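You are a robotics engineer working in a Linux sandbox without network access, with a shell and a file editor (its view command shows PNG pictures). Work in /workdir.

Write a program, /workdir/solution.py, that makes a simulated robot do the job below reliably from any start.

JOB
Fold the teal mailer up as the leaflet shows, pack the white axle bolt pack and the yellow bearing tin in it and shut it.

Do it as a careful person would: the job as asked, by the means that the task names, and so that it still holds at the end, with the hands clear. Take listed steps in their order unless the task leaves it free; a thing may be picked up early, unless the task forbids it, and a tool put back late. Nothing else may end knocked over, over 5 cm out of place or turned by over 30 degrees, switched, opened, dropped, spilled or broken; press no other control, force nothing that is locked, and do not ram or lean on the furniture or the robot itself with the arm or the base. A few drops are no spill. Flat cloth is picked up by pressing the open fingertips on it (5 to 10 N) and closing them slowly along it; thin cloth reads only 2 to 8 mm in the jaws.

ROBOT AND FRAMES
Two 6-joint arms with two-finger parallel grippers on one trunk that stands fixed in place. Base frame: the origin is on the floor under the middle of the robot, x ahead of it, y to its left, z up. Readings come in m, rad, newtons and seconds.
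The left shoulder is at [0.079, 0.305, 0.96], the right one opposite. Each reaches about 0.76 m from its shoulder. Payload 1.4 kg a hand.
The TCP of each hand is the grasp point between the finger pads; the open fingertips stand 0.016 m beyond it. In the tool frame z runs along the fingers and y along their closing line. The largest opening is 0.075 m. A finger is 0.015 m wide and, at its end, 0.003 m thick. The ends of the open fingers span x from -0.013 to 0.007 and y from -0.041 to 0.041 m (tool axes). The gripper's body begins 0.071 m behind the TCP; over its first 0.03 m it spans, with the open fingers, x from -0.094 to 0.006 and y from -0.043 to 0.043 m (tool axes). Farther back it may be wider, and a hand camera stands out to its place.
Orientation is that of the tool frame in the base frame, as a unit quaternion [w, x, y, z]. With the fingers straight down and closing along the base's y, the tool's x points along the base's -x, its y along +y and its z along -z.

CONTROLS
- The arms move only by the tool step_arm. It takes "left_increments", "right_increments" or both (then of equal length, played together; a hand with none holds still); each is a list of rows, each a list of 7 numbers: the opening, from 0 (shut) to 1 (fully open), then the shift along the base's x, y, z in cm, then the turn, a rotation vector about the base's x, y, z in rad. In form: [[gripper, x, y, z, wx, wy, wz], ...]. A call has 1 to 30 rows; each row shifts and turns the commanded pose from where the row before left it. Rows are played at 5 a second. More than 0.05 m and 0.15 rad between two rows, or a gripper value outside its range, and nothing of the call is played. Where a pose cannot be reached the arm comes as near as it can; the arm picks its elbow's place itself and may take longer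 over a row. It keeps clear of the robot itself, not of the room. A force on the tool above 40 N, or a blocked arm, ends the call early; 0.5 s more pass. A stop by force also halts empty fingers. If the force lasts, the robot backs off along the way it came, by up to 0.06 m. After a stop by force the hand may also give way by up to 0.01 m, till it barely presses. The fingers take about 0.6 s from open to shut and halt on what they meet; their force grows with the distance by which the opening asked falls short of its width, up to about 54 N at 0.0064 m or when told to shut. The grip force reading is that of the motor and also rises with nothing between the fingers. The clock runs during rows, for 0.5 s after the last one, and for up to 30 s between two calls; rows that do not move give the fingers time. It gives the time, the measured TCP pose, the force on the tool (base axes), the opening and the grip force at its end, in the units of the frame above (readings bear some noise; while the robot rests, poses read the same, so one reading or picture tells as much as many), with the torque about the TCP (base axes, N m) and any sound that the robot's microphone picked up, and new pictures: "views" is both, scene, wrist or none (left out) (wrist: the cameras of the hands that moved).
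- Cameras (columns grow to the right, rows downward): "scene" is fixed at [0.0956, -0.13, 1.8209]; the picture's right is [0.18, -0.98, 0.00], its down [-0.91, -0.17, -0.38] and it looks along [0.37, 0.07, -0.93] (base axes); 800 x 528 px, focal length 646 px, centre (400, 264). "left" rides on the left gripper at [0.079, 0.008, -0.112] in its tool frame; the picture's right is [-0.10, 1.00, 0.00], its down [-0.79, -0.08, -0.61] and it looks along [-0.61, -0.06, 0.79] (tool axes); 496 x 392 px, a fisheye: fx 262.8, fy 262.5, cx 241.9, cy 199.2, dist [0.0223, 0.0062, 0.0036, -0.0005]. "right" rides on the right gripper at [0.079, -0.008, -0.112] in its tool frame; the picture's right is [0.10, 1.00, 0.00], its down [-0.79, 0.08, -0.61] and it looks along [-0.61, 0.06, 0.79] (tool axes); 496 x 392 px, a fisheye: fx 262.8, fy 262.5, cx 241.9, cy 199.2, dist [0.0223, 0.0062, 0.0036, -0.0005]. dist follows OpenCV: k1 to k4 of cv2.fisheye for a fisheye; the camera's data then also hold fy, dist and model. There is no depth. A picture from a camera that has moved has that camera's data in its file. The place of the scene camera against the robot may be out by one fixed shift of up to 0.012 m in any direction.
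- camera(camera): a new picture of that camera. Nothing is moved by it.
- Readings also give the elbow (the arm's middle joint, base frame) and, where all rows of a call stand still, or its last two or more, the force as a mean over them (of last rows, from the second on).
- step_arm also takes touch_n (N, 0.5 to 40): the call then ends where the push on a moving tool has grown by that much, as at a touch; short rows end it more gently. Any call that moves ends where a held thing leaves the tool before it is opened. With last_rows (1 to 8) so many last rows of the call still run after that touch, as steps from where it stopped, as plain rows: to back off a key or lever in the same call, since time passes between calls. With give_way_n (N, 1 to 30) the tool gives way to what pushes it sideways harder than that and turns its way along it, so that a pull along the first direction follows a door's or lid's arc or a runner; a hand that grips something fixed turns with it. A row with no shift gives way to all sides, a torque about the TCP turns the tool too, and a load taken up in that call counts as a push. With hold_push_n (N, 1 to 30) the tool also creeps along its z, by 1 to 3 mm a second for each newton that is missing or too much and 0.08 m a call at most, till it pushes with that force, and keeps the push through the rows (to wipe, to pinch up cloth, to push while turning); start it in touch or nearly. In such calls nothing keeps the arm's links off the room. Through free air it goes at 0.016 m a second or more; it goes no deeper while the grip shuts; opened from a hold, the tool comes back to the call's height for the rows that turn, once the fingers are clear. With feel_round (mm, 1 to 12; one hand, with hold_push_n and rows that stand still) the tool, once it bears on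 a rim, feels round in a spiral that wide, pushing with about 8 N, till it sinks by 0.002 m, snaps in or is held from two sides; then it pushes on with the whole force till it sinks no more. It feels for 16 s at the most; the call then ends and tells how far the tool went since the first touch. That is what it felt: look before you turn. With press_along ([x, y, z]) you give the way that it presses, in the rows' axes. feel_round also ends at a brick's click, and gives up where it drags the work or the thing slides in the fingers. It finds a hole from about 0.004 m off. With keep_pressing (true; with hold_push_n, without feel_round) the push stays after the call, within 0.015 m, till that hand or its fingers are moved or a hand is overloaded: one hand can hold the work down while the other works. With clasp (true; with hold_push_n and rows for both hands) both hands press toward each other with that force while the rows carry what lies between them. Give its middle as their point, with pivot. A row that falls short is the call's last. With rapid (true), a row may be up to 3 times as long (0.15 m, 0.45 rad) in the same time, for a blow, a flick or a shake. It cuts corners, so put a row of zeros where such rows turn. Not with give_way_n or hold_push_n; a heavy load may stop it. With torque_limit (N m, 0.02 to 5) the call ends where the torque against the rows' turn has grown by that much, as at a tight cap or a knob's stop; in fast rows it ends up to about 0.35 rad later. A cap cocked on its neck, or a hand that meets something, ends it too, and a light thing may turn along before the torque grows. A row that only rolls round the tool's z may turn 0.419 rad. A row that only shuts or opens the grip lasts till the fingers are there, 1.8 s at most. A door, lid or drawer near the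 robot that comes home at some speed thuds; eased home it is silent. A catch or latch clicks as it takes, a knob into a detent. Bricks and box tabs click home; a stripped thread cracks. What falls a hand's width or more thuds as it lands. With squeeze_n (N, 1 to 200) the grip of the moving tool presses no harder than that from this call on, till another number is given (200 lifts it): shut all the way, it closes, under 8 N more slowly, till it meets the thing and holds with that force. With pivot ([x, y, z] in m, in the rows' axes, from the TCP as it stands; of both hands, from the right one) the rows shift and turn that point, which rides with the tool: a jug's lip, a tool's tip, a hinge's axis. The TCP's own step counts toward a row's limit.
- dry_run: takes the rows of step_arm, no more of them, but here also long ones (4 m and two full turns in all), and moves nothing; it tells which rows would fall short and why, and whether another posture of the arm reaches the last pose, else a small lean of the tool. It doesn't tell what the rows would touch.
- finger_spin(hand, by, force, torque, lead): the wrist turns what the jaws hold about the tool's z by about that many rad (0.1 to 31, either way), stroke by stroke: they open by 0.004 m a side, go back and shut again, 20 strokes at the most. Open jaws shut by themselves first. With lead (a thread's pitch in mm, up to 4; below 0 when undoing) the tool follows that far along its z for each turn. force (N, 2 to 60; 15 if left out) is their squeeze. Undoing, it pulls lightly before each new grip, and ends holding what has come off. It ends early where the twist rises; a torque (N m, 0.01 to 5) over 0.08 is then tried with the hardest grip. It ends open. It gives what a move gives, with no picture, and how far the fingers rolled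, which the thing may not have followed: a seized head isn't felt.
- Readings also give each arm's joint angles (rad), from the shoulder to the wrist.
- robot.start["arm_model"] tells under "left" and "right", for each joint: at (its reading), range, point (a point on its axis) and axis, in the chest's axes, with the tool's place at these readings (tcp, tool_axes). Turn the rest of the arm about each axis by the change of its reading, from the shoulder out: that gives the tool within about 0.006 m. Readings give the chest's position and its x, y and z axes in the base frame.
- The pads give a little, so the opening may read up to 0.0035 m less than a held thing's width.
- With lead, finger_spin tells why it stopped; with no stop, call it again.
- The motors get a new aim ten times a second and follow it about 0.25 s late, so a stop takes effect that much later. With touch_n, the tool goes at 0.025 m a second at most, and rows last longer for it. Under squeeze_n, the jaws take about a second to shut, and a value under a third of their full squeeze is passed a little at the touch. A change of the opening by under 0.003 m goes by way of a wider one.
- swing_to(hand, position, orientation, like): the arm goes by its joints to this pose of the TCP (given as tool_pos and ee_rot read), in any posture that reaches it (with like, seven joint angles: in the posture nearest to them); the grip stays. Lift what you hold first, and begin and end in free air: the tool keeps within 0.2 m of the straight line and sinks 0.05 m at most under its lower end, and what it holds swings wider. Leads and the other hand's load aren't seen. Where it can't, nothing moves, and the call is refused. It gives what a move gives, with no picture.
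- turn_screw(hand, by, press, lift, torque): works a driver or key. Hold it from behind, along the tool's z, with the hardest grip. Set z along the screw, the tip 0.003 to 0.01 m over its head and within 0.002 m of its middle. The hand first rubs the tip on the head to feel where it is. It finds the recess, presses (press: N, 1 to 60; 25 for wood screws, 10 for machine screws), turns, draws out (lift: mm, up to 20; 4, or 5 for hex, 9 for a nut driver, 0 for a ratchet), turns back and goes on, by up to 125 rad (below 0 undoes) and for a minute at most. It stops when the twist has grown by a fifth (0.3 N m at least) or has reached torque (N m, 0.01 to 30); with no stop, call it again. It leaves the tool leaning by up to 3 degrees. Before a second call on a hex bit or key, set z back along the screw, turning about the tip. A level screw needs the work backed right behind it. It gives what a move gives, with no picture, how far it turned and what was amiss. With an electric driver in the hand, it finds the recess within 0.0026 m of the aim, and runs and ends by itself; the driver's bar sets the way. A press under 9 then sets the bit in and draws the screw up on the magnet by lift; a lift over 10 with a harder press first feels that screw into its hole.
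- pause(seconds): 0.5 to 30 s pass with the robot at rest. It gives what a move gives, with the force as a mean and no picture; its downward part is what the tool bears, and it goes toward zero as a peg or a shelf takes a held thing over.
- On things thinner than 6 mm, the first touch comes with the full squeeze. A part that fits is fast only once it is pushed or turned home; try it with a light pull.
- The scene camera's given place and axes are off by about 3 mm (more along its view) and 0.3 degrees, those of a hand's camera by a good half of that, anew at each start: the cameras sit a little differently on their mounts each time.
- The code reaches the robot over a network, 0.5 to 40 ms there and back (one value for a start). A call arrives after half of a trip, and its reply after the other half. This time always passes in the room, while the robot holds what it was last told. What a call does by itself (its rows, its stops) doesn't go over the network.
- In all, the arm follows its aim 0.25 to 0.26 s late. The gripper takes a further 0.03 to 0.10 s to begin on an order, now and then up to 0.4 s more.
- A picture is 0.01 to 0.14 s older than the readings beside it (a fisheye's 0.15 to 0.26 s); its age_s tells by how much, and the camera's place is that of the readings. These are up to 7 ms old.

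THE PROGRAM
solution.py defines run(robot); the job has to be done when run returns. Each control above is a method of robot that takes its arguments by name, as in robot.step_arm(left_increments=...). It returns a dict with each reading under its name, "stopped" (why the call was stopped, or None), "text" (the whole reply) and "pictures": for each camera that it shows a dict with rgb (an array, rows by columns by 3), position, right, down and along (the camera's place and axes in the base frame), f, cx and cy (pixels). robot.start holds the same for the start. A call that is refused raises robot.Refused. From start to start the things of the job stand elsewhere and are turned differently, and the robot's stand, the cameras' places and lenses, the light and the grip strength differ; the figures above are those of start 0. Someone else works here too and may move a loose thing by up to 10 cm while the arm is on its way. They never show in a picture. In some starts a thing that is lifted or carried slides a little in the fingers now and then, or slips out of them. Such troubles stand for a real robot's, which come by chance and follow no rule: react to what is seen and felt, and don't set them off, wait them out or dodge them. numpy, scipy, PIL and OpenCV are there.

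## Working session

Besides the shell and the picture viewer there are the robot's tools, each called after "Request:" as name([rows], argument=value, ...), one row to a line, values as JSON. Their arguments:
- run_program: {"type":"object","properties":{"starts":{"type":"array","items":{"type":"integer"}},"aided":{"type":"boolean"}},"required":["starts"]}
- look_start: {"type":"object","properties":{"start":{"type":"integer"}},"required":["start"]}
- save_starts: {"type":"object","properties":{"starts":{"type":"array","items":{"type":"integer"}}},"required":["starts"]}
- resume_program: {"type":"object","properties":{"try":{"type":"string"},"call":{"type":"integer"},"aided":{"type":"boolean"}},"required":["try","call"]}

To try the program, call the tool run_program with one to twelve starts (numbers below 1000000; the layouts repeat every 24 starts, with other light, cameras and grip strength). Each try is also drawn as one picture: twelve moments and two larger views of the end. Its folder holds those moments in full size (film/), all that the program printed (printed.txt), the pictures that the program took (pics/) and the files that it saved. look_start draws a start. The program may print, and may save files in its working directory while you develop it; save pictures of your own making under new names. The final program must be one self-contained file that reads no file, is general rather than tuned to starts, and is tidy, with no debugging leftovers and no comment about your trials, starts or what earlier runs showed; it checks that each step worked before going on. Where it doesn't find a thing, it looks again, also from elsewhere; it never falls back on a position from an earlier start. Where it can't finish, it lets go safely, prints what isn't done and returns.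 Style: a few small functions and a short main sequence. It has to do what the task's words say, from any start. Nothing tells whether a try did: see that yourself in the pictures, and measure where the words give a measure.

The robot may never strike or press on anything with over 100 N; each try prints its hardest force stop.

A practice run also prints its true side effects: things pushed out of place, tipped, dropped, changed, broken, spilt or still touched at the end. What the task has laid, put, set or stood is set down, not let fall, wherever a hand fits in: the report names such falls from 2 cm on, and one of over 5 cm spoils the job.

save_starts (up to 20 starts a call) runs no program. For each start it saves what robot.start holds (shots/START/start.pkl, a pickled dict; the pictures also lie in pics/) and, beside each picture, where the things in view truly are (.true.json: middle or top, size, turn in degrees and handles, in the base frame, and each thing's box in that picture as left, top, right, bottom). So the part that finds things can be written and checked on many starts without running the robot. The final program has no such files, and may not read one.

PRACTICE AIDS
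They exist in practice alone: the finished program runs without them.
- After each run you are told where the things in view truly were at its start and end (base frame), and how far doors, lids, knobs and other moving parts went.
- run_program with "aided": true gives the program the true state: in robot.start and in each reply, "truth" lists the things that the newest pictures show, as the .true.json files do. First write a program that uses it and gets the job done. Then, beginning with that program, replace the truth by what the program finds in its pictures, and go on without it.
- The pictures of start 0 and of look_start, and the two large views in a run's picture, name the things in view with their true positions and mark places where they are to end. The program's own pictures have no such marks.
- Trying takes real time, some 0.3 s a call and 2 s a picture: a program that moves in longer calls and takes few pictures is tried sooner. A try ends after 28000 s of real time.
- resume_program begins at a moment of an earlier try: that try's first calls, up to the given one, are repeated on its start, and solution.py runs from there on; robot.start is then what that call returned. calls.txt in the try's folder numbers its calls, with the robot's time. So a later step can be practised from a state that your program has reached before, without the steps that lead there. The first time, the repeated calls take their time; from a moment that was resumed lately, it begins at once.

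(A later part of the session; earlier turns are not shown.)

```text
truly, at the end (base frame, m): teal mailer middle [0.387, 0.04, 0.741], turned -117.0 degrees; white axle bolt pack middle [0.377, 0.003, 0.754], turned -27.0 degrees; yellow bearing tin middle [0.397, 0.074, 0.753], turned -95.0 degrees; teal mailer right wall top middle [0.344, -0.045, 0.8], turned to 92.2 degrees (shut 90.0, open 0.0); teal mailer left wall top middle [0.429, 0.125, 0.8], turned to 92.4 degrees (shut 90.0, open 0.0); teal mailer right front ear middle [0.311, -0.029, 0.772], turned to 89.5 degrees (shut 90.0, open 0.0); teal mailer right outer wall middle [0.342, -0.048, 0.771], turned to 89.5 degrees (shut 90.0, open 0.0); teal mailer right lid wing middle [0.347, -0.038, 0.776], turned to 89.0 degrees (shut 90.0, open 0.0); teal mailer right inner wall middle [0.346, -0.042, 0.771], turned to 87.1 degrees (shut 90.0, open 0.0); teal mailer left front ear middle [0.396, 0.141, 0.772], turned to 89.5 degrees (shut 90.0, open 0.0); teal mailer left outer wall middle [0.431, 0.128, 0.771], turned to 89.5 degrees (shut 90.0, open 0.0); teal mailer left lid wing middle [0.425, 0.117, 0.776], turned to 90.3 degrees (shut 90.0, open 0.0); teal mailer left inner wall middle [0.428, 0.121, 0.771], turned to 86.9 degrees (shut 90.0, open 0.0); teal mailer lid middle [0.387, 0.04, 0.798], turned to 90.9 degrees (shut 90.0, open 0.0); teal mailer tuck flap middle [0.334, 0.066, 0.77], turned to 88.5 degrees (shut 90.0, open 0.0); teal mailer front wall middle [0.329, 0.068, 0.771], turned to 84.9 degrees (shut 90.0, open 0.0)
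truly, parts that move: teal mailer right inner wall turns from 90 (shut) to 0 (open) degrees: 0 at the start, 0 to 109.5 on the way, 87.1 at the end; teal mailer right wall top turns from 90 (shut) to 0 (open) degrees: 0 at the start, -0.2 to 95.7 on the way, 92.2 at the end; teal mailer right outer wall turns from 90 (shut) to 0 (open) degrees: 0 at the start, 0 to 90.5 on the way, 89.5 at the end; teal mailer right front ear turns from 90 (shut) to 0 (open) degrees: -0 at the start, -27.9 to 162.9 on the way, 89.5 at the end; teal mailer right lid wing turns from 90 (shut) to 0 (open) degrees: 0 at the start, -0.6 to 148.5 on the way, 89 at the end; teal mailer right back ear turns from 90 (shut) to 0 (open) degrees: 0 at the start, -30.7 to 148.4 on the way, 89.6 at the end; teal mailer lid turns from 90 (shut) to 0 (open) degrees: -0 at the start, -1.3 to 90.9 on the way, 90.9 at the end; teal mailer tuck flap turns from 90 (shut) to 0 (open) degrees: -0 at the start, -1.5 to 116.4 on the way, 88.5 at the end
done 433

start 52: the program ran to its end; ended at 730 s after 389 calls; force stops 0; side effects: none; picture: runs/061_start52/film.png
truly, at the start (base frame, m): teal mailer middle [0.408, -0.006, 0.741], turned -87.0 degrees; white axle bolt pack middle [0.44, -0.298, 0.751], turned -17.0 degrees; teal mailer inside top [0.412, -0.006, 0.743], turned -87.0 degrees; yellow bearing tin middle [0.468, 0.393, 0.75], turned 156.0 degrees; teal mailer left inner wall middle [0.398, 0.187, 0.741], turned to 0.0 degrees (shut 90.0, open 0.0); teal mailer left wall top middle [0.4, 0.154, 0.741], turned to 0.0 degrees (shut 90.0, open 0.0); teal mailer left outer wall middle [0.402, 0.121, 0.741], turned to 0.0 degrees (shut 90.0, open 0.0); teal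 mailer left front ear middle [0.312, 0.111, 0.741], turned to -0.0 degrees (shut 90.0, open 0.0); teal mailer left back ear middle [0.492, 0.12, 0.741], turned to 0.0 degrees (shut 90.0, open 0.0); teal mailer right front ear middle [0.325, -0.133, 0.741], turned to -0.0 degrees (shut 90.0, open 0.0); teal mailer front wall middle [0.318, -0.011, 0.741], turned to 0.0 degrees (shut 90.0, open 0.0); teal mailer left lid wing middle [0.584, 0.112, 0.741], turned to 0.0 degrees (shut 90.0, open 0.0); teal mailer right outer wall middle [0.415, -0.134, 0.741], turned to 0.0 degrees (shut 90.0, open 0.0); teal mailer right wall top middle [0.417, -0.167, 0.741], turned to 0.0 degrees (shut 90.0, open 0.0); teal mailer back wall middle [0.499, -0.002, 0.741], turned to -0.0 degrees (shut 90.0, open 0.0); teal mailer right inner wall middle [0.418, -0.199, 0.741], turned to 0.0 degrees (shut 90.0, open 0.0)
truly, at the end (base frame, m): teal mailer middle [0.38, 0.041, 0.741], turned -119.0 degrees; white axle bolt pack middle [0.369, 0.007, 0.754], turned -28.0 degrees; yellow bearing tin middle [0.399, 0.07, 0.753], turned 104.0 degrees; teal mailer right wall top middle [0.334, -0.042, 0.8], turned to 92.0 degrees (shut 90.0, open 0.0); teal mailer left wall top middle [0.426, 0.125, 0.8], turned to 92.5 degrees (shut 90.0, open 0.0); teal mailer left front ear middle [0.394, 0.142, 0.772], turned to 89.5 degrees (shut 90.0, open 0.0); teal mailer right front ear middle [0.302, -0.024, 0.772], turned to 89.5 degrees (shut 90.0, open 0.0); teal mailer right outer wall middle [0.333, -0.045, 0.771], turned to 89.5 degrees (shut 90.0, open 0.0); teal mailer left outer wall middle [0.428, 0.128, 0.771], turned to 89.5 degrees (shut 90.0, open 0.0); teal mailer right lid wing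 middle [0.338, -0.034, 0.776], turned to 90.9 degrees (shut 90.0, open 0.0); teal mailer right inner wall middle [0.336, -0.039, 0.771], turned to 87.3 degrees (shut 90.0, open 0.0); teal mailer left lid wing middle [0.421, 0.117, 0.776], turned to 92.7 degrees (shut 90.0, open 0.0); teal mailer left inner wall middle [0.424, 0.121, 0.771], turned to 86.8 degrees (shut 90.0, open 0.0); teal mailer lid middle [0.38, 0.041, 0.798], turned to 90.9 degrees (shut 90.0, open 0.0); teal mailer tuck flap middle [0.328, 0.07, 0.77], turned to 88.6 degrees (shut 90.0, open 0.0); teal mailer front wall middle [0.324, 0.072, 0.771], turned to 84.9 degrees (shut 90.0, open 0.0)
truly, parts that move: teal mailer left inner wall turns from 90 (shut) to 0 (open) degrees: 0 at the start, 0 to 110.8 on the way, 86.8 at the end; teal mailer left wall top turns from 90 (shut) to 0 (open) degrees: 0 at the start, -0.4 to 98.8 on the way, 92.5 at the end; teal mailer left outer wall turns from 90 (shut) to 0 (open) degrees: 0 at the start, 0 to 90.5 on the way, 89.5 at the end; teal mailer left front ear turns from 90 (shut) to 0 (open) degrees: -0 at the start, -21.4 to 161.7 on the way, 89.5 at the end; teal mailer left back ear turns from 90 (shut) to 0 (open) degrees: 0 at the start, -33.9 to 161.7 on the way, 89.5 at the end; teal mailer right front ear turns from 90 (shut) to 0 (open) degrees: -0 at the start, -21.4 to 166.8 on the way, 89.5 at the end; teal mailer front wall turns from 90 (shut) to 0 (open) degrees: 0 at the start, 0 to 144 on the way, 84.9 at the end; teal mailer left lid wing turns from 90 (shut) to 0 (open) degrees: 0 at the start, 0 to 155.8 on the way, 92.7 at the end
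done 389

start 53: the program ran to its end; ended at 750 s after 402 calls; force stops 0; side effects: none; picture: runs/061_start53/film.png
truly, at the start (base frame, m): teal mailer middle [0.401, 0.065, 0.741], turned -75.0 degrees; white axle bolt pack middle [0.302, -0.374, 0.751], turned -42.0 degrees; teal mailer inside top [0.405, 0.066, 0.743], turned -75.0 degrees; yellow bearing tin middle [0.481, 0.37, 0.75], turned -168.0 degrees; teal mailer left front ear middle [0.283, 0.159, 0.741], turned to -0.0 degrees (shut 90.0, open 0.0); teal mailer right front ear middle [0.347, -0.077, 0.741], turned to -0.0 degrees (shut 90.0, open 0.0); teal mailer left outer wall middle [0.368, 0.188, 0.741], turned to 0.0 degrees (shut 90.0, open 0.0); teal mailer left wall top middle [0.359, 0.22, 0.741], turned to 0.0 degrees (shut 90.0, open 0.0); teal mailer left inner wall middle [0.351, 0.251, 0.741], turned to 0.0 degrees (shut 90.0, open 0.0); teal mailer front wall middle [0.314, 0.041, 0.741], turned to 0.0 degrees (shut 90.0, open 0.0); teal mailer right outer wall middle [0.435, -0.059, 0.741], turned to 0.0 degrees (shut 90.0, open 0.0); teal mailer left back ear middle [0.456, 0.206, 0.741], turned to 0.0 degrees (shut 90.0, open 0.0); teal mailer right wall top middle [0.443, -0.091, 0.741], turned to 0.0 degrees (shut 90.0, open 0.0); teal mailer right inner wall middle [0.452, -0.122, 0.741], turned to 0.0 degrees (shut 90.0, open 0.0); teal mailer back wall middle [0.489, 0.088, 0.741], turned to -0.0 degrees (shut 90.0, open 0.0); teal mailer right back ear middle [0.52, -0.03, 0.741], turned to 0.0 degrees (shut 90.0, open 0.0)
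truly, at the end (base frame, m): teal mailer middle [0.383, 0.034, 0.741], turned -117.0 degrees; white axle bolt pack middle [0.374, 0.002, 0.754], turned -27.0 degrees; yellow bearing tin middle [0.405, 0.061, 0.753], turned 145.0 degrees; teal mailer right wall top middle [0.34, -0.051, 0.8], turned to 92.1 degrees (shut 90.0, open 0.0); teal mailer left wall top middle [0.427, 0.119, 0.8], turned to 92.3 degrees (shut 90.0, open 0.0); teal mailer right front ear middle [0.307, -0.034, 0.772], turned to 89.5 degrees (shut 90.0, open 0.0); teal mailer right outer wall middle [0.338, -0.054, 0.771], turned to 89.5 degrees (shut 90.0, open 0.0); teal mailer right lid wing middle [0.344, -0.042, 0.776], turned to 93.2 degrees (shut 90.0, open 0.0); teal mailer right inner wall middle [0.341, -0.047, 0.771], turned to 87.2 degrees (shut 90.0, open 0.0); teal mailer left front ear middle [0.394, 0.135, 0.772], turned to 89.5 degrees (shut 90.0, open 0.0); teal mailer left outer wall middle [0.428, 0.122, 0.771], turned to 89.5 degrees (shut 90.0, open 0.0); teal mailer left lid wing middle [0.423, 0.111, 0.776], turned to 91.5 degrees (shut 90.0, open 0.0); teal mailer left inner wall middle [0.425, 0.115, 0.771], turned to 87.0 degrees (shut 90.0, open 0.0); teal mailer lid middle [0.383, 0.034, 0.798], turned to 90.9 degrees (shut 90.0, open 0.0); teal mailer tuck flap middle [0.331, 0.061, 0.77], turned to 88.5 degrees (shut 90.0, open 0.0); teal mailer front wall middle [0.326, 0.063, 0.771], turned to 84.9 degrees (shut 90.0, open 0.0)
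truly, parts that move: teal mailer left front ear turns from 90 (shut) to 0 (open) degrees: -0 at the start, -16.9 to 162.2 on the way, 89.5 at the end; teal mailer right front ear turns from 90 (shut) to 0 (open) degrees: -0 at the start, -16.9 to 165.6 on the way, 89.5 at the end; teal mailer left outer wall turns from 90 (shut) to 0 (open) degrees: 0 at the start, 0 to 90.5 on the way, 89.5 at the end; teal mailer left wall top turns from 90 (shut) to 0 (open) degrees: 0 at the start, -0.4 to 97.7 on the way, 92.3 at the end; teal mailer left inner wall turns from 90 (shut) to 0 (open) degrees: 0 at the start, 0 to 105.8 on the way, 87 at the end; teal mailer front wall turns from 90 (shut) to 0 (open) degrees: 0 at the start, 0 to 142.3 on the way, 84.9 at the end; teal mailer right outer wall turns from 90 (shut) to 0 (open) degrees: 0 at the start, 0 to 90.5 on the way, 89.5 at the end; teal mailer left back ear turns from 90 (shut) to 0 (open) degrees: 0 at the start, -32.1 to 160.6 on the way, 89.5 at the end
done 402

start 54: the program ran to its end; ended at 766 s after 403 calls; force stops 0; side effects: none; picture: runs/061_start54/film.png
truly, at the start (base frame, m): teal mailer middle [0.405, -0.028, 0.741], turned -103.0 degrees; white axle bolt pack middle [0.352, -0.374, 0.751], turned -59.0 degrees; teal mailer inside top [0.409, -0.029, 0.743], turned -103.0 degrees; yellow bearing tin middle [0.458, 0.228, 0.75], turned -31.0 degrees; teal mailer right inner wall middle [0.361, -0.216, 0.741], turned to 0.0 degrees (shut 90.0, open 0.0); teal mailer left front ear middle [0.346, 0.111, 0.741], turned to -0.0 degrees (shut 90.0, open 0.0); teal mailer right wall top middle [0.368, -0.185, 0.741], turned to 0.0 degrees (shut 90.0,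 open 0.0); teal mailer right outer wall middle [0.376, -0.153, 0.741], turned to 0.0 degrees (shut 90.0, open 0.0); teal mailer front wall middle [0.317, -0.007, 0.741], turned to 0.0 degrees (shut 90.0, open 0.0); teal mailer left outer wall middle [0.435, 0.096, 0.741], turned to 0.0 degrees (shut 90.0, open 0.0); teal mailer left wall top middle [0.442, 0.128, 0.741], turned to 0.0 degrees (shut 90.0, open 0.0); teal mailer right front ear middle [0.29, -0.127, 0.741], turned to -0.0 degrees (shut 90.0, open 0.0); teal mailer right back ear middle [0.465, -0.168, 0.741], turned to 0.0 degrees (shut 90.0, open 0.0); teal mailer left inner wall middle [0.45, 0.16, 0.741], turned to 0.0 degrees (shut 90.0, open 0.0); teal mailer left back ear middle [0.521, 0.07, 0.741], turned to 0.0 degrees (shut 90.0, open 0.0); teal mailer right lid wing middle [0.557, -0.176, 0.741], turned to 0.0 degrees (shut 90.0, open 0.0)
truly, at the end (base frame, m): teal mailer middle [0.388, 0.036, 0.741], turned -116.0 degrees; white axle bolt pack middle [0.365, 0.008, 0.754], turned -25.0 degrees; yellow bearing tin middle [0.41, 0.067, 0.753], turned -58.0 degrees; teal mailer right wall top middle [0.346, -0.049, 0.801], turned to 88.8 degrees (shut 90.0, open 0.0); teal mailer left wall top middle [0.431, 0.121, 0.801], turned to 88.5 degrees (shut 90.0, open 0.0); teal mailer right front ear middle [0.313, -0.033, 0.772], turned to 89.6 degrees (shut 90.0, open 0.0); teal mailer right outer wall middle [0.345, -0.052, 0.771], turned to 89.5 degrees (shut 90.0, open 0.0); teal mailer left front ear middle [0.397, 0.138, 0.772], turned to 89.5 degrees (shut 90.0, open 0.0); teal mailer right lid wing middle [0.35, -0.041, 0.776], turned to 92.7 degrees (shut 90.0, open 0.0); teal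 mailer right inner wall middle [0.348, -0.046, 0.772], turned to 90.5 degrees (shut 90.0, open 0.0); teal mailer left outer wall middle [0.432, 0.124, 0.771], turned to 89.5 degrees (shut 90.0, open 0.0); teal mailer left lid wing middle [0.427, 0.114, 0.776], turned to 90.7 degrees (shut 90.0, open 0.0); teal mailer left inner wall middle [0.429, 0.118, 0.772], turned to 90.8 degrees (shut 90.0, open 0.0); teal mailer lid middle [0.389, 0.036, 0.798], turned to 90.9 degrees (shut 90.0, open 0.0); teal mailer tuck flap middle [0.335, 0.062, 0.77], turned to 88.5 degrees (shut 90.0, open 0.0); teal mailer front wall middle [0.331, 0.064, 0.771], turned to 84.4 degrees (shut 90.0, open 0.0)
truly, parts that move: teal mailer right inner wall turns from 90 (shut) to 0 (open) degrees: 0 at the start, 0 to 111 on the way, 90.5 at the end; teal mailer left front ear turns from 90 (shut) to 0 (open) degrees: -0 at the start, -22.2 to 160.4 on the way, 89.5 at the end; teal mailer right wall top turns from 90 (shut) to 0 (open) degrees: 0 at the start, -0.4 to 95.8 on the way, 88.8 at the end; teal mailer right outer wall turns from 90 (shut) to 0 (open) degrees: 0 at the start, 0 to 90.5 on the way, 89.5 at the end; teal mailer front wall turns from 90 (shut) to 0 (open) degrees: 0 at the start, 0 to 144.2 on the way, 84.4 at the end; teal mailer left outer wall turns from 90 (shut) to 0 (open) degrees: 0 at the start, 0 to 90.5 on the way, 89.5 at the end; teal mailer left wall top turns from 90 (shut) to 0 (open) degrees: 0 at the start, -0.3 to 93.7 on the way, 88.5 at the end; teal mailer right front ear turns from 90 (shut) to 0 (open) degrees: -0 at the start, -22.2 to 157.3 on the way, 89.6 at the end
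done 403

start 55: the program ran to its end; ended at 795 s after 421 calls; force stops 0; side effects: none; picture: runs/061_start55/film.png
truly, at the start (base frame, m): teal mailer middle [0.455, 0.002, 0.741], turned -40.0 degrees; white axle bolt pack middle [0.518, -0.286, 0.751], turned -170.0 degrees; teal mailer inside top [0.457, 0.005, 0.743], turned -40.0 degrees; yellow bearing tin middle [0.342, 0.319, 0.75], turned 63.0 degrees; teal mailer left inner wall middle [0.307, 0.126, 0.741], turned to 0.0 degrees (shut 90.0, open 0.0); teal mailer left wall top middle [0.332, 0.106, 0.741], turned to 0.0 degrees (shut 90.0, open 0.0); teal mailer left outer wall middle [0.357, 0.084, 0.741], turned to 0.0 degrees (shut 90.0, open 0.0); teal mailer left front ear middle [0.303, 0.012, 0.741], turned to -0.0 degrees (shut 90.0, open 0.0); teal mailer left back ear middle [0.419, 0.149, 0.741], turned to 0.0 degrees (shut 90.0, open 0.0); teal mailer front wall middle [0.396, -0.067, 0.741], turned to 0.0 degrees (shut 90.0, open 0.0); teal mailer left lid wing middle [0.489, 0.211, 0.741], turned to 0.0 degrees (shut 90.0, open 0.0); teal mailer back wall middle [0.513, 0.072, 0.741], turned to -0.0 degrees (shut 90.0, open 0.0); teal mailer lid middle [0.571, 0.14, 0.741], turned to -0.0 degrees (shut 90.0, open 0.0); teal mailer right outer wall middle [0.553, -0.08, 0.741], turned to 0.0 degrees (shut 90.0, open 0.0); teal mailer right front ear middle [0.49, -0.145, 0.741], turned to -0.0 degrees (shut 90.0, open 0.0); teal mailer right back ear middle [0.606, -0.008, 0.741], turned to 0.0 degrees (shut 90.0, open 0.0)
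truly, at the end (base frame, m): teal mailer middle [0.386, 0.034, 0.741], turned -119.0 degrees; white axle bolt pack middle [0.373, -0.003, 0.754], turned 152.0 degrees; yellow bearing tin middle [0.408, 0.066, 0.753], turned 19.0 degrees; teal mailer right wall top middle [0.34, -0.049, 0.801], turned to 86.9 degrees (shut 90.0, open 0.0); teal mailer left wall top middle [0.432, 0.118, 0.8], turned to 92.4 degrees (shut 90.0, open 0.0); teal mailer right front ear middle [0.308, -0.032, 0.772], turned to 89.5 degrees (shut 90.0, open 0.0); teal mailer right outer wall middle [0.339, -0.052, 0.771], turned to 89.5 degrees (shut 90.0, open 0.0); teal mailer right lid wing middle [0.344, -0.042, 0.776], turned to 89.6 degrees (shut 90.0, open 0.0); teal mailer right inner wall middle [0.342, -0.046, 0.772], turned to 92.4 degrees (shut 90.0, open 0.0); teal mailer left front ear middle [0.399, 0.135, 0.772], turned to 89.5 degrees (shut 90.0, open 0.0); teal mailer left outer wall middle [0.433, 0.121, 0.771], turned to 89.5 degrees (shut 90.0, open 0.0); teal mailer left lid wing middle [0.428, 0.111, 0.776], turned to 90.0 degrees (shut 90.0, open 0.0); teal mailer left inner wall middle [0.43, 0.115, 0.771], turned to 86.9 degrees (shut 90.0, open 0.0); teal mailer lid middle [0.386, 0.034, 0.798], turned to 90.9 degrees (shut 90.0, open 0.0); teal mailer tuck flap middle [0.334, 0.063, 0.77], turned to 88.5 degrees (shut 90.0, open 0.0); teal mailer front wall middle [0.33, 0.065, 0.771], turned to 84.8 degrees (shut 90.0, open 0.0)
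truly, parts that move: teal mailer left inner wall turns from 90 (shut) to 0 (open) degrees: 0 at the start, 0 to 108.1 on the way, 86.9 at the end; teal mailer left wall top turns from 90 (shut) to 0 (open) degrees: 0 at the start, -0.4 to 98.4 on the way, 92.4 at the end; teal mailer left outer wall turns from 90 (shut) to 0 (open) degrees: 0 at the start, 0 to 90.5 on the way, 89.5 at the end; teal mailer left front ear turns from 90 (shut) to 0 (open) degrees: -0 at the start, -14.1 to 161.1 on the way, 89.5 at the end; teal mailer left back ear turns from 90 (shut) to 0 (open) degrees: 0 at the start, -31.5 to 161.9 on the way, 89.5 at the end; teal mailer front wall turns from 90 (shut) to 0 (open) degrees: 0 at the start, 0 to 141.5 on the way, 84.8 at the end; teal mailer left lid wing turns from 90 (shut) to 0 (open) degrees: 0 at the start, -0.3 to 151.4 on the way, 90 at the end; teal mailer back wall turns from 90 (shut) to 0 (open) degrees: -0 at the start, -0.1 to 148.9 on the way, 91.3 at the end
done 421

start 65: the program ran to its end; ended at 768 s after 407 calls; force stops 0; side effects: none; picture: runs/061_start65/film.png
truly, at the start (base frame, m): teal mailer middle [0.435, -0.026, 0.741], turned -84.0 degrees; white axle bolt pack middle [0.382, -0.457, 0.751], turned 125.0 degrees; teal mailer inside top [0.439, -0.026, 0.743], turned -84.0 degrees; yellow bearing tin middle [0.396, 0.294, 0.75], turned -65.0 degrees; teal mailer left front ear middle [0.333, 0.085, 0.741], turned to -0.0 degrees (shut 90.0, open 0.0); teal mailer left outer wall middle [0.421, 0.101, 0.741], turned to 0.0 degrees (shut 90.0, open 0.0); teal mailer left wall top middle [0.418, 0.133, 0.741], turned to 0.0 degrees (shut 90.0, open 0.0); teal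 mailer front wall middle [0.345, -0.036, 0.741], turned to 0.0 degrees (shut 90.0, open 0.0); teal mailer left inner wall middle [0.414, 0.166, 0.741], turned to 0.0 degrees (shut 90.0, open 0.0); teal mailer left back ear middle [0.511, 0.105, 0.741], turned to 0.0 degrees (shut 90.0, open 0.0); teal mailer back wall middle [0.526, -0.016, 0.741], turned to -0.0 degrees (shut 90.0, open 0.0); teal mailer right front ear middle [0.36, -0.158, 0.741], turned to -0.0 degrees (shut 90.0, open 0.0); teal mailer right outer wall middle [0.45, -0.154, 0.741], turned to 0.0 degrees (shut 90.0, open 0.0); paste pot middle [0.576, -0.485, 0.761], turned -100.0 degrees; teal mailer left lid wing middle [0.604, 0.102, 0.741], turned to 0.0 degrees (shut 90.0, open 0.0); teal mailer right wall top middle [0.453, -0.186, 0.741], turned to 0.0 degrees (shut 90.0, open 0.0)
truly, at the end (base frame, m): teal mailer middle [0.379, 0.039, 0.741], turned -118.0 degrees; white axle bolt pack middle [0.367, 0.005, 0.754], turned 153.0 degrees; yellow bearing tin middle [0.388, 0.07, 0.753], turned -102.0 degrees; teal mailer left wall top middle [0.423, 0.123, 0.8], turned to 91.6 degrees (shut 90.0, open 0.0); teal mailer right wall top middle [0.334, -0.046, 0.8], turned to 92.1 degrees (shut 90.0, open 0.0); teal mailer right front ear middle [0.302, -0.028, 0.772], turned to 89.5 degrees (shut 90.0, open 0.0); teal mailer left front ear middle [0.391, 0.14, 0.772], turned to 89.6 degrees (shut 90.0, open 0.0); teal mailer left outer wall middle [0.425, 0.126, 0.771], turned to 89.5 degrees (shut 90.0, open 0.0); teal mailer right outer wall middle [0.332, -0.049, 0.771], turned to 89.5 degrees (shut 90.0, open 0.0); teal mailer left lid wing middle [0.419, 0.115, 0.776], turned to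 92.1 degrees (shut 90.0, open 0.0); teal mailer right lid wing middle [0.338, -0.038, 0.776], turned to 91.2 degrees (shut 90.0, open 0.0); teal mailer left inner wall middle [0.421, 0.119, 0.771], turned to 87.7 degrees (shut 90.0, open 0.0); teal mailer right inner wall middle [0.336, -0.042, 0.771], turned to 87.2 degrees (shut 90.0, open 0.0); teal mailer lid middle [0.379, 0.038, 0.798], turned to 90.9 degrees (shut 90.0, open 0.0); teal mailer tuck flap middle [0.326, 0.066, 0.77], turned to 88.5 degrees (shut 90.0, open 0.0); teal mailer front wall middle [0.322, 0.069, 0.771], turned to 84.8 degrees (shut 90.0, open 0.0)
truly, parts that move: teal mailer left front ear turns from 90 (shut) to 0 (open) degrees: -0 at the start, -23.7 to 162.5 on the way, 89.6 at the end; teal mailer left outer wall turns from 90 (shut) to 0 (open) degrees: 0 at the start, 0 to 90.5 on the way, 89.5 at the end; teal mailer left wall top turns from 90 (shut) to 0 (open) degrees: 0 at the start, -0.3 to 93.2 on the way, 91.6 at the end; teal mailer front wall turns from 90 (shut) to 0 (open) degrees: 0 at the start, 0 to 144.8 on the way, 84.8 at the end; teal mailer left inner wall turns from 90 (shut) to 0 (open) degrees: 0 at the start, 0 to 110.7 on the way, 87.7 at the end; teal mailer left back ear turns from 90 (shut) to 0 (open) degrees: 0 at the start, -29.7 to 164.4 on the way, 89.9 at the end; teal mailer back wall turns from 90 (shut) to 0 (open) degrees: -0 at the start, -0 to 148.5 on the way, 91.3 at the end; teal mailer right front ear turns from 90 (shut) to 0 (open) degrees: -0 at the start, -23.7 to 161.7 on the way, 89.5 at the end
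done 407

start 75: the program ran to its end; ended at 793 s after 426 calls; force stops 0; side effects: none; picture: runs/061_start75/film.png
truly, at the start (base frame, m): teal mailer middle [0.503, 0.061, 0.741], turned 168.0 degrees; white axle bolt pack middle [0.374, -0.32, 0.751], turned -26.0 degrees; teal mailer inside top [0.502, 0.057, 0.743], turned 168.0 degrees; yellow bearing tin middle [0.438, 0.344, 0.75], turned -52.0 degrees; paste pot middle [0.576, -0.385, 0.761], turned -100.0 degrees; teal mailer tuck flap middle [0.448, -0.2, 0.741], turned to -0.0 degrees (shut 90.0, open 0.0); teal mailer right lid wing middle [0.359, -0.095, 0.741], turned to 0.0 degrees (shut 90.0, open 0.0); teal mailer right front ear middle [0.401, 0.174, 0.741], turned to -0.0 degrees (shut 90.0, open 0.0)
truly, at the end (base frame, m): teal mailer middle [0.35, 0.009, 0.741], turned -107.0 degrees; white axle bolt pack middle [0.346, -0.032, 0.754], turned -15.0 degrees; teal mailer inside top [0.354, 0.008, 0.743], turned -107.0 degrees; yellow bearing tin middle [0.364, 0.047, 0.753], turned -85.0 degrees; teal mailer right lid wing middle [0.332, -0.077, 0.839], turned to 86.7 degrees (shut 90.0, open 0.0); teal mailer right wall top middle [0.323, -0.082, 0.8], turned to 91.5 degrees (shut 90.0, open 0.0); teal mailer right front ear middle [0.289, -0.072, 0.771], turned to 89.5 degrees (shut 90.0, open 0.0); teal mailer right outer wall middle [0.322, -0.085, 0.771], turned to 89.5 degrees (shut 90.0, open 0.0); teal mailer right inner wall middle [0.324, -0.078, 0.771], turned to 87.8 degrees (shut 90.0, open 0.0); teal mailer tuck flap middle [0.319, 0.019, 0.891], turned to 73.7 degrees (shut 90.0, open 0.0); teal mailer left lid wing middle [0.382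, 0.09, 0.839], turned to 91.9 degrees (shut 90.0, open 0.0); teal mailer left wall top middle [0.377, 0.101, 0.8], turned to 92.0 degrees (shut 90.0, open 0.0); teal mailer lid middle [0.375, 0.002, 0.85], turned to 33.2 degrees (shut 90.0, open 0.0); teal mailer left outer wall middle [0.378, 0.104, 0.771], turned to 89.5 degrees (shut 90.0, open 0.0); teal mailer left inner wall middle [0.376, 0.097, 0.771], turned to 87.3 degrees (shut 90.0, open 0.0); teal mailer left front ear middle [0.343, 0.111, 0.771], turned to 89.5 degrees (shut 90.0, open 0.0)
truly, parts that move: teal mailer tuck flap turns from 90 (shut) to 0 (open) degrees: -0 at the start, -0.9 to 129.5 on the way, 73.7 at the end; teal mailer right lid wing turns from 90 (shut) to 0 (open) degrees: 0 at the start, -0.4 to 153 on the way, 86.7 at the end; teal mailer right front ear turns from 90 (shut) to 0 (open) degrees: -0 at the start, -21.7 to 164.2 on the way, 89.5 at the end; teal mailer right inner wall turns from 90 (shut) to 0 (open) degrees: 0 at the start, 0 to 110.8 on the way, 87.8 at the end; teal mailer right wall top turns from 90 (shut) to 0 (open) degrees: 0 at the start, -0.2 to 98.7 on the way, 91.5 at the end; teal mailer right outer wall turns from 90 (shut) to 0 (open) degrees: 0 at the start, -0.1 to 90.6 on the way, 89.5 at the end; teal mailer front wall turns from 90 (shut) to 0 (open) degrees: 0 at the start, 0 to 144.1 on the way, 87.2 at the end; teal mailer lid turns from 90 (shut) to 0 (open) degrees: -0 at the start, -1.2 to 61.4 on the way, 33.2 at the end
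FAILED in shut Trouble('the lid does not stay shut')
```

```bash
cd /workdir; sed -n '/== fold_flaps/,$p' runs/061_start75/log.txt | cut -c1-220; grep -H -E "spoiled|packed" runs/061_*/log.txt | cut -c1-170
```

```text
== fold_flaps from call 314 place [404.  -4. -92.]
  look317 r 0.86 moved(-1,-1,-0) box(-1,-5,-0) front:88(86)
  look323 r 0.86 moved(0,1,-0) box(-3,-4,0) front:87(87)
  look324 s 0.93 moved(-0,-0,0) box(-3,-3,0) back:89(90) lid:1(-0)
  look327 l 0.77 moved(-1,5,0) box(-2,-8,0) lw:-0(1) lid:0(-0)
  look330 l 0.88 moved(1,-2,0) box(-3,-6,0) lid:0(-0)
#334 t604 turned: l[-80,37,136] w2 F[2,-1,-1] r[48,-64,39] w2 F[-1,2,-13] box(-3,-5,-1) lw=105 lid=0 back~90 tuck=-0
#338 t624 curled: l[-57,52,133] w16 F[1,-2,0] box(-1,-1,-2) lw=153 lid=1 back=90 tuck=-0
  look342 l 0.82 moved(0,5,-2) box(-1,-8,-0) lw:98(92) lid:0(-0)
  look345 l 0.90 moved(2,-1,0) box(-3,-6,-0) lid:1(-0)
  look352 l 0.91 moved(0,-1,0) box(-3,-5,-1) front:88(87)
  look358 l 0.86 moved(-1,-0,1) box(2,-4,-0) front:88(87)
  look359 s 0.89 moved(0,0,-0) box(1,-4,-0) back:90(90) lid:-0(-0)
  look362 r 0.73 moved(1,2,-0) box(1,-6,-0) rw:25(12) lid:-0(-0)
  look365 r 0.84 moved(0,-0,-0) box(1,-6,-0) lid:-0(-0)
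#369 t669 turned: l[-51,-63,36] w3 F[1,1,-12] r[81,35,139] w2 F[-2,2,-2] box(1,-6,-0) rw=103 lid=1 back~90 tuck=-0
#373 t688 curled: r[60,51,136] w18 F[-2,1,0] box(0,-4,1) rw=153 lid=-0 back~89 tuck=0
  look377 r 0.86 moved(0,1,0) box(-0,-4,-0) rw:90(87) lid:-0(-1)
  look380 r 0.86 moved(0,0,0) box(-0,-5,-0) lid:-1(-1)
  look383 r 0.77 moved(0,0,-0) box(-0,-5,-0) tuck:-0(0) lid:-2(-1)
  look386 r 0.87 moved(-0,0,0) box(-0,-5,-0) lid:-2(-1)
#391 t726 turned: l[-51,-62,36] w3 F[0,1,-10] r[62,44,184] w2 F[-1,1,-1] box(-0,-5,-0) tuck=89 lid=-1 back=89
#393 t732 free: l[-51,-62,36] w3 F[1,0,-11] r[175,-40,201] w36 F[-2,3,2] box(-0,-5,-0) tuck~89 lid=2 back=89
  look396 r 0.77 moved(0,0,0) box(-0,-5,-0) tuck:57(52) lid:-3(2)
  look399 r 0.77 moved(-0,0,0) box(-0,-5,-0) lid:-2(2)
  look403 l 0.91 moved(3,-2,2) box(3,-5,-2) front:88(87)
  look408 r 0.91 moved(1,-0,-0) box(3,-6,-0) back:91(89?) lid:-1(1) tuck:57(52)
== shut from call 408 place [ 395.   38. -115.]
#411 t758 pressed: r[36,9,167] w75 F[0,3,-3] box(3,-6,-0) tuck=107 lid=9
#412 t760 pinched [0. 0. 0.]: r[36,14,160] w42 F[1,-2,-1]
  look414 l 0.80 moved(2,-1,-0) box(2,-10,-2) tuck:119(121) lid:8(5)
#416 t768 in: r[28,-44,77] w45 F[-3,0,-7] box(2,-16,-3) tuck=130 lid=53 back=91 front=87 lw=92 rw=88
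#418 t770 upright: r[28,-3,92] w59 F[-3,-1,-7] box(2,-19,-3) tuck=122 lid=61 back=91 front=87 lw=92 rw=88
#420 t787 home: r[29,0,93] w59 F[-6,3,-18]
#422 t790 shut: r[37,-47,137] w58 F[-1,0,3] box(5,-29,-2) lid=39 tuck=80
#425 t793 end: box(43,-28,8) tuck=74 rw=87 rfe~90 ri=88 rt=92 ro=90 front=87 lid=33 back=91 rbe~90 lw=92 lbe~90 lfe=90 lo=90 lt=92 li=87
  look426 r 0.79 moved(40,-21,8) box(2,-7,-0) lid:34(33) front:87(87?)
Traceback (most recent call last):
  File "/workdir/dev/lab.py", line 99, in lab
    log(f'== {f.__name__}',*[getattr(x,'name',x) for x in a],'from call',c.base+len(c.spy.log),'place',c.place.round());f(c,*a);c.snap();c.save()
                                                                                                                        ~^^^^^^
  File "/workdir/src/70_shut.py", line 174, in shut
    raise Trouble("the lid does not stay shut")
<run_path>.Trouble: the lid does not stay shut

runs/061_start46/log.txt:spoiled ('y',)
runs/061_start46/log.txt:#313 t582 packed [31.  9. 91.] ([32.0,5.0],-90): r[34,5,120] w60 F[0,0,1]
runs/061_start46/log.txt:#332 t608 packed [-38.  -6.  89.] ([-38.0,-7.0],1): l[-40,-8,123] w70 F[0,0,1]
runs/061_start47/log.txt:spoiled ('w',)
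runs/061_start47/log.txt:#274 t531 packed [36. -0. 91.] ([37.0,-7.0],-90): r[40,-9,121] w59 F[0,0,2]
runs/061_start47/log.txt:#293 t556 packed [-36.   6.  93.] ([-37.0,2.0],27): l[-39,7,123] w70 F[0,0,1]
runs/061_start48/log.txt:spoiled ()
runs/061_start48/log.txt:#287 t522 packed [37. 20. 91.] ([37.0,5.0],89): r[42,5,119] w59 F[0,0,1]
runs/061_start48/log.txt:#306 t547 packed [-37.  10.  89.] ([-35.0,2.0],-57): l[-38,9,118] w70 F[-1,1,1]
runs/061_start49/log.txt:spoiled ()
runs/061_start49/log.txt:#295 t552 packed [38. 16. 92.] ([41.0,7.0],-90): r[39,11,119] w59 F[-1,0,1]
runs/061_start49/log.txt:#317 t582 packed [-36.   5.  88.] ([-35.0,-0.0],-84): l[-37,5,123] w70 F[0,0,0]
runs/061_start50/log.txt:spoiled ('w',)
runs/061_start50/log.txt:#276 t526 packed [41.  6. 92.] ([39.0,-3.0],-89): r[43,-6,120] w59 F[-1,-1,1]
runs/061_start50/log.txt:#295 t551 packed [-35.  11.  96.] ([-36.0,8.0],-81): l[-39,5,121] w70 F[0,0,0]
runs/061_start51/log.txt:spoiled ('y',)
runs/061_start51/log.txt:#300 t568 packed [37. 14. 91.] ([36.0,8.0],-90): r[39,5,119] w59 F[-1,0,2]
runs/061_start51/log.txt:#319 t593 packed [-35.  -4.  87.] ([-36.0,-7.0],21): l[-39,-6,123] w70 F[0,1,1]
runs/061_start52/log.txt:spoiled ()
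runs/061_start52/log.txt:#257 t488 packed [35. 16. 92.] ([35.0,6.0],-90): r[39,6,122] w59 F[0,0,1]
runs/061_start52/log.txt:#276 t513 packed [-31.   7.  90.] ([-33.0,3.0],43): l[-36,9,121] w70 F[0,1,0]
runs/061_start53/log.txt:spoiled ()
runs/061_start53/log.txt:#267 t502 packed [32. 14. 91.] ([32.0,7.0],-90): r[35,5,122] w59 F[0,0,1]
runs/061_start53/log.txt:#289 t531 packed [-30.  13.  89.] ([-34.0,8.0],82): l[-33,5,121] w70 F[1,0,1]
runs/061_start54/log.txt:spoiled ('w',)
runs/061_start54/log.txt:#256 t488 packed [33. -0. 94.] ([33.0,-9.0],-89): r[38,-4,122] w59 F[0,0,1]
runs/061_start54/log.txt:#275 t512 packed [-39.  10.  92.] ([-37.0,7.0],58): l[-38,5,118] w70 F[0,0,1]
runs/061_start55/log.txt:spoiled ()
runs/061_start55/log.txt:#286 t547 packed [38. 13. 91.] ([38.0,7.0],-90): r[39,6,122] w60 F[0,1,0]
runs/061_start55/log.txt:#308 t576 packed [-38.   6.  95.] ([-38.0,2.0],-42): l[-40,5,124] w70 F[2,0,1]
runs/061_start65/log.txt:spoiled ('y',)
runs/061_start65/log.txt:#275 t524 packed [35. 11. 92.] ([35.0,5.0],-90): r[38,3,124] w59 F[0,0,1]
runs/061_start65/log.txt:#294 t549 packed [-31.  -3.  94.] ([-32.0,-7.0],17): l[-34,-4,120] w70 F[0,0,1]
runs/061_start75/log.txt:spoiled ()
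runs/061_start75/log.txt:#294 t547 packed [40. 13. 92.] ([40.0,6.0],-89): r[40,8,122] w59 F[-1,0,1]
runs/061_start75/log.txt:#313 t573 packed [-36.   5.  96.] ([-37.0,3.0],22): l[-39,5,122] w70 F[1,0,1]
```

View /workdir/runs/061_start75/film.png

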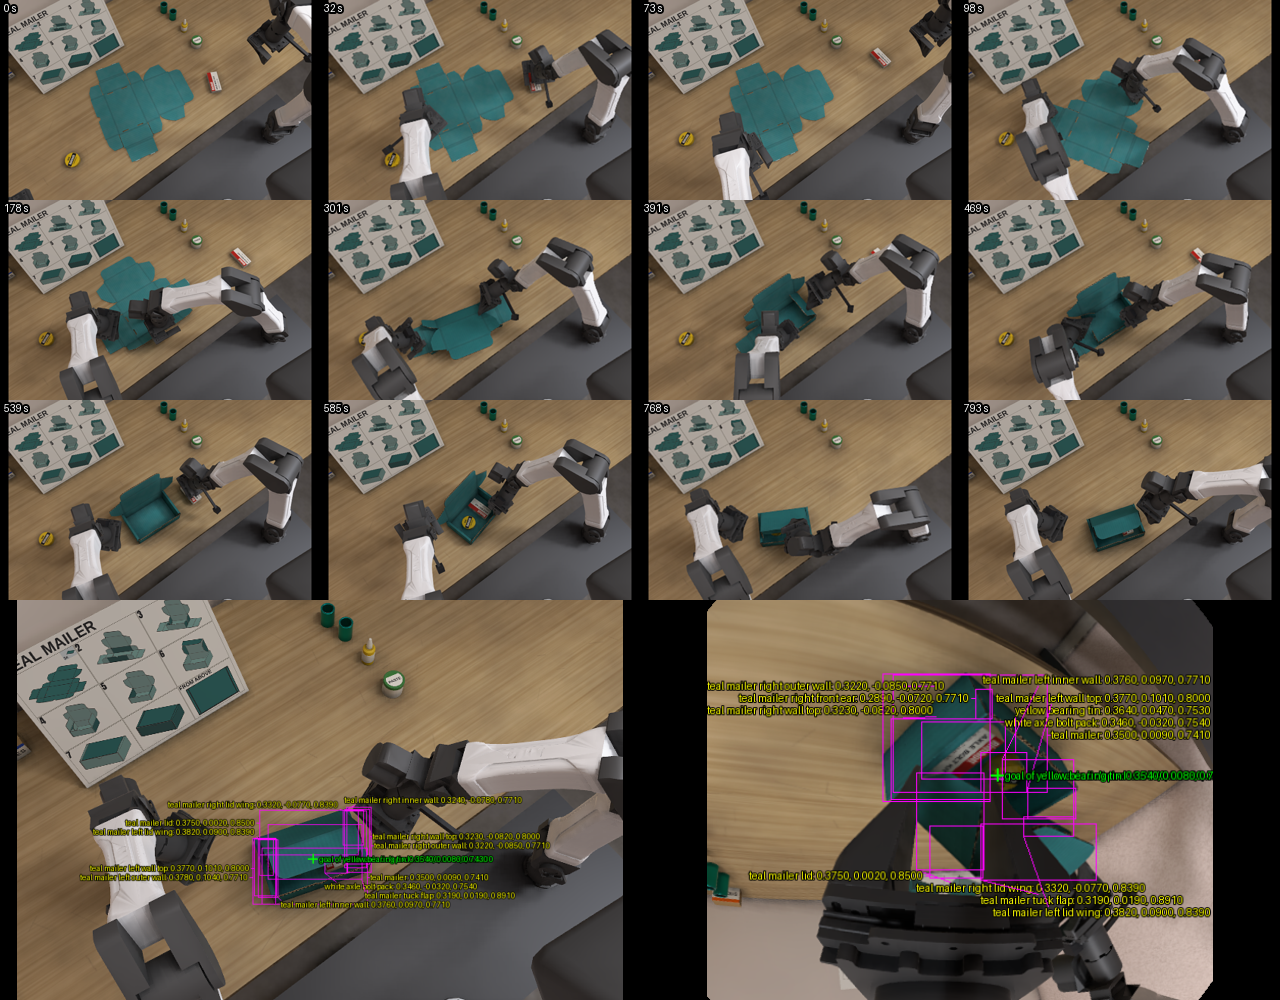

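```bash
cd /workdir; for d in runs/061_* runs/059_*; do echo $d; sed -n '/== shut/,$p' $d/log.txt | grep -E "pinched|look.* l | in:|upright" | cut -c1-150|cut -d' ' -f3-; done; ls runs/061_start75/pics | tail -12
```

```text
runs/061_start46
pinched [0. 0. 0.]: r[25,6,163] w44 F[3,-4,-2]
look433 l 0.92 moved(1,0,-0) box(0,-2,-0) tuck:114(116) lid:14(10)
in: r[23,-55,62] w44 F[0,2,-6] box(0,-2,-0) tuck=114 lid=74 back=91 front=88 lw=89 rw=92
upright: r[26,-16,74] w58 F[-4,0,-2] box(4,-7,-1) tuck=93 lid=84 back=91 front=84 lw=89 rw=92
runs/061_start47
pinched [ 0. -1.  5.]: r[34,12,158] w42 F[1,-1,-2]
look395 l 0.85 moved(2,-1,-0) box(4,-4,-1) tuck:118(125) lid:7(6)
in: r[30,-53,59] w44 F[0,0,-3] box(4,-4,-1) tuck=122 lid=72 back=91 front=87 lw=91 rw=90
upright: r[33,-15,75] w58 F[3,-2,-2] box(4,-6,-1) tuck=95 lid=82 back=91 front=85 lw=91 rw=90
runs/061_start48
pinched [0. 3. 6.]: r[35,5,161] w44 F[0,-1,-4]
look408 l 0.88 moved(1,0,-0) box(-1,0,-0) tuck:115(115) lid:15(13)
in: r[32,-53,63] w44 F[-3,0,-6] box(-1,0,-0) tuck=112 lid=74 back=91 front=88 lw=91 rw=88
upright: r[34,-15,73] w58 F[-1,0,-3] box(3,-7,-1) tuck=94 lid=84 back=91 front=85 lw=91 rw=89
runs/061_start49
pinched [ 0. -8.  7.]: r[30,14,163] w43 F[0,-2,-2]
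look420 l 0.81 moved(1,-0,-0) box(-1,-6,-1) tuck:117(121) lid:9(6)
in: r[24,-53,63] w44 F[-2,1,-4] box(-0,-8,-2) tuck=122 lid=73 back=91 front=87 lw=91 rw=92
upright: r[28,-14,76] w58 F[-2,0,-3] box(1,-9,-2) tuck=95 lid=82 back=91 front=84 lw=91 rw=92
runs/061_start50
pinched [0. 0. 0.]: r[31,8,166] w44 F[-1,-1,-4]
look396 l 0.92 moved(2,0,-0) box(2,-3,-0) tuck:111(112) lid:12(9)
in: r[27,-54,62] w44 F[-3,0,-4] box(2,-3,-0) tuck=113 lid=73 back=91 front=88 lw=93 rw=88
upright: r[31,-12,74] w58 F[-4,1,-4] box(6,-8,-1) tuck=94 lid=82 back=91 front=84 lw=93 rw=89
runs/061_start51
pinched [0. 4. 5.]: r[31,3,161] w44 F[0,-1,-3]
look421 l 0.92 moved(1,0,0) box(3,-5,-1) tuck:114(116) lid:15(12)
in: r[29,-55,63] w43 F[-3,0,-6] box(3,-5,-1) tuck=115 lid=74 back=91 front=88 lw=90 rw=88
upright: r[29,-15,73] w58 F[-4,0,-4] box(4,-10,-2) tuck=93 lid=85 back=91 front=85 lw=90 rw=89
runs/061_start52
pinched [0. 0. 0.]: r[30,10,159] w42 F[2,-2,-1]
look377 l 0.82 moved(2,-1,-0) box(0,-8,-1) tuck:118(122) lid:11(6)
in: r[25,-60,61] w48 F[3,0,-1] box(1,-14,-2) tuck=119 lid=71 back=91 front=88 lw=93 rw=91
upright: r[27,-20,77] w59 F[-1,0,-1] box(3,-16,-3) tuck=95 lid=81 back=91 front=85 lw=93 rw=91
runs/061_start53
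pinched [0. 0. 0.]: r[28,7,163] w44 F[1,-4,-3]
look390 l 0.91 moved(2,0,-0) box(4,-3,0) tuck:117(118) lid:13(9)
in: r[26,-54,63] w44 F[0,0,-3] box(5,-3,0) tuck=114 lid=73 back=91 front=87 lw=92 rw=93
upright: r[28,-15,78] w59 F[-2,0,-2] box(7,-8,-1) tuck=96 lid=81 back=91 front=85 lw=92 rw=93
runs/061_start54
pinched [0. 0. 0.]: r[30,13,163] w44 F[1,-2,-3]
look391 l 0.92 moved(2,0,-0) box(3,-1,-0) tuck:119(122) lid:12(8)
in: r[26,-54,62] w44 F[-3,0,-3] box(3,-2,-0) tuck=116 lid=73 back=91 front=88 lw=91 rw=93
upright: r[29,-14,78] w58 F[0,0,-2] box(5,-6,-0) tuck=95 lid=81 back=91 front=84 lw=91 rw=93
runs/061_start55
pinched [0. 0. 0.]: r[34,10,161] w43 F[-1,-3,-2]
look409 l 0.75 moved(1,-1,-0) box(4,-3,-2) tuck:116(123) lid:11(6)
in: r[31,-56,61] w44 F[0,0,-3] box(4,-3,-2) tuck=119 lid=74 back=91 front=88 lw=90 rw=90
upright: r[32,-16,76] w58 F[-2,1,-3] box(6,-6,-3) tuck=95 lid=82 back=91 front=85 lw=90 rw=90
runs/061_start65
pinched [0. 0. 0.]: r[33,6,163] w44 F[2,-2,-2]
look395 l 0.83 moved(4,-9,-2) box(-0,-3,-1) tuck:116(121) lid:8(4)
in: r[29,-60,62] w44 F[0,-1,-5] box(1,-4,-1) tuck=112 lid=73 back=91 front=88 lw=92 rw=91
upright: r[33,-18,77] w58 F[-1,0,-2] box(3,-8,-1) tuck=96 lid=80 back=91 front=85 lw=92 rw=91
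runs/061_start75
pinched [0. 0. 0.]: r[36,14,160] w42 F[1,-2,-1]
look414 l 0.80 moved(2,-1,-0) box(2,-10,-2) tuck:119(121) lid:8(5)
in: r[28,-44,77] w45 F[-3,0,-7] box(2,-16,-3) tuck=130 lid=53 back=91 front=87 lw=92 rw=88
upright: r[28,-3,92] w59 F[-3,-1,-7] box(2,-19,-3) tuck=122 lid=61 back=91 front=87 lw=92 rw=88
runs/059_start27
pinched [0. 0. 0.]: r[27,5,170] w44 F[2,-3,-3]
look393 l 0.78 moved(1,0,0) box(0,-5,-0) tuck:110(109) lid:14(14)
in: r[22,-55,71] w44 F[-4,1,-7] box(0,-5,-0) tuck=110 lid=73 back=91 front=89 lw=91 rw=93
upright: r[23,-10,80] w58 F[0,-1,-2] box(1,-6,-1) tuck=94 lid=83 back=91 front=84 lw=91 rw=93
runs/059_start36
pinched [0. 0. 0.]: r[31,8,162] w44 F[0,-2,-3]
look384 l 0.68 moved(1,0,-0) box(-3,-2,-0) tuck:112(117) lid:11(9)
in: r[29,-53,61] w44 F[-6,1,-5] box(-3,-2,-0) tuck=114 lid=73 back=91 front=88 lw=90 rw=91
upright: r[32,-14,75] w58 F[-2,0,-2] box(0,-7,-1) tuck=94 lid=82 back=91 front=84 lw=90 rw=91
runs/059_start37
pinched [0. 0. 0.]: r[32,6,165] w44 F[2,-4,-3]
look359 l 0.86 moved(1,-1,-0) box(1,-2,0) tuck:108(112) lid:14(10)
in: r[29,-57,64] w44 F[0,1,-4] box(1,-2,0) tuck=108 lid=72 back=91 front=87 lw=90 rw=89
upright: r[32,-17,76] w58 F[4,-2,-2] box(3,-8,-1) tuck=95 lid=81 back=91 front=84 lw=90 rw=89
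runs/059_start38
pinched [0. 5. 2.]: r[32,6,162] w44 F[2,-2,-3]
look387 l 0.87 moved(1,-0,-0) box(-2,-3,-0) tuck:113(117) lid:14(11)
in: r[29,-54,65] w43 F[-5,0,-6] box(-2,-3,-0) tuck=113 lid=72 back=91 front=89 lw=89 rw=91
upright: r[33,-17,76] w58 F[0,-1,-3] box(2,-12,-1) tuck=94 lid=84 back=91 front=84 lw=89 rw=91
runs/059_start39
pinched [0. 0. 0.]: r[27,4,166] w44 F[2,-2,-2]
look397 l 0.90 moved(1,0,-0) box(1,-2,-0) tuck:111(111) lid:13(11)
in: r[23,-56,64] w44 F[-3,1,-6] box(1,-2,-0) tuck=110 lid=73 back=91 front=88 lw=90 rw=94
upright: r[25,-15,77] w58 F[-3,0,-3] box(4,-7,-1) tuck=95 lid=82 back=91 front=85 lw=90 rw=94
runs/059_start40
pinched [0. 5. 2.]: r[32,2,162] w44 F[1,-3,-2]
look361 l 0.67 moved(1,0,0) box(-3,-1,-0) tuck:113(112) lid:13(14)
in: r[29,-54,63] w43 F[-2,0,-7] box(-3,-1,-0) tuck=110 lid=73 back=91 front=88 lw=90 rw=92
upright: r[34,-17,71] w59 F[-5,0,-3] box(2,-10,-2) tuck=92 lid=86 back=91 front=85 lw=90 rw=92
runs/059_start41
pinched [0. 0. 0.]: r[31,8,164] w44 F[1,-1,-4]
look383 l 0.81 moved(1,1,-0) box(1,-2,-0) tuck:115(115) lid:13(11)
in: r[28,-49,61] w44 F[0,-1,-4] box(2,-1,-0) tuck=116 lid=74 back=91 front=87 lw=94 rw=92
upright: r[32,-11,78] w58 F[0,0,-5] box(5,-8,-1) tuck=95 lid=80 back=91 front=84 lw=94 rw=92
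runs/059_start42
pinched [0. 0. 0.]: r[32,3,165] w44 F[0,-3,-5]
look391 l 0.81 moved(1,0,-0) box(2,-3,0) tuck:108(111) lid:15(14)
in: r[30,-56,63] w44 F[-2,2,-7] box(2,-3,0) tuck=109 lid=73 back=91 front=87 lw=94 rw=91
upright: r[33,-15,76] w58 F[-2,0,-2] box(5,-8,0) tuck=95 lid=82 back=91 front=84 lw=94 rw=91
runs/059_start43
pinched [0. 0. 0.]: r[32,10,160] w45 F[-4,3,-1]
look394 l 0.88 moved(1,-1,-0) box(1,-3,-1) tuck:118(122) lid:14(6)
in: r[29,-53,60] w44 F[0,-1,-3] box(1,-5,-2) tuck=121 lid=73 back=91 front=88 lw=91 rw=91
upright: r[32,-14,74] w58 F[-2,1,-3] box(2,-9,-2) tuck=94 lid=84 back=91 front=85 lw=91 rw=91
runs/059_start45
pinched [0. 0. 0.]: r[30,8,167] w44 F[2,-3,-2]
look382 l 0.80 moved(1,0,0) box(2,-2,-0) tuck:112(113) lid:12(8)
in: r[26,-54,60] w44 F[0,0,-4] box(2,-2,1) tuck=116 lid=74 back=91 front=88 lw=92 rw=91
upright: r[31,-13,75] w59 F[-3,0,-1] box(5,-6,-0) tuck=94 lid=82 back=91 front=84 lw=92 rw=91
452_left.json
452_left.png
455_right.json
455_right.png
457_right.json
457_right.png
461_right.json
461_right.png
464_scene.json
464_scene.png
465_right.json
465_right.png
```

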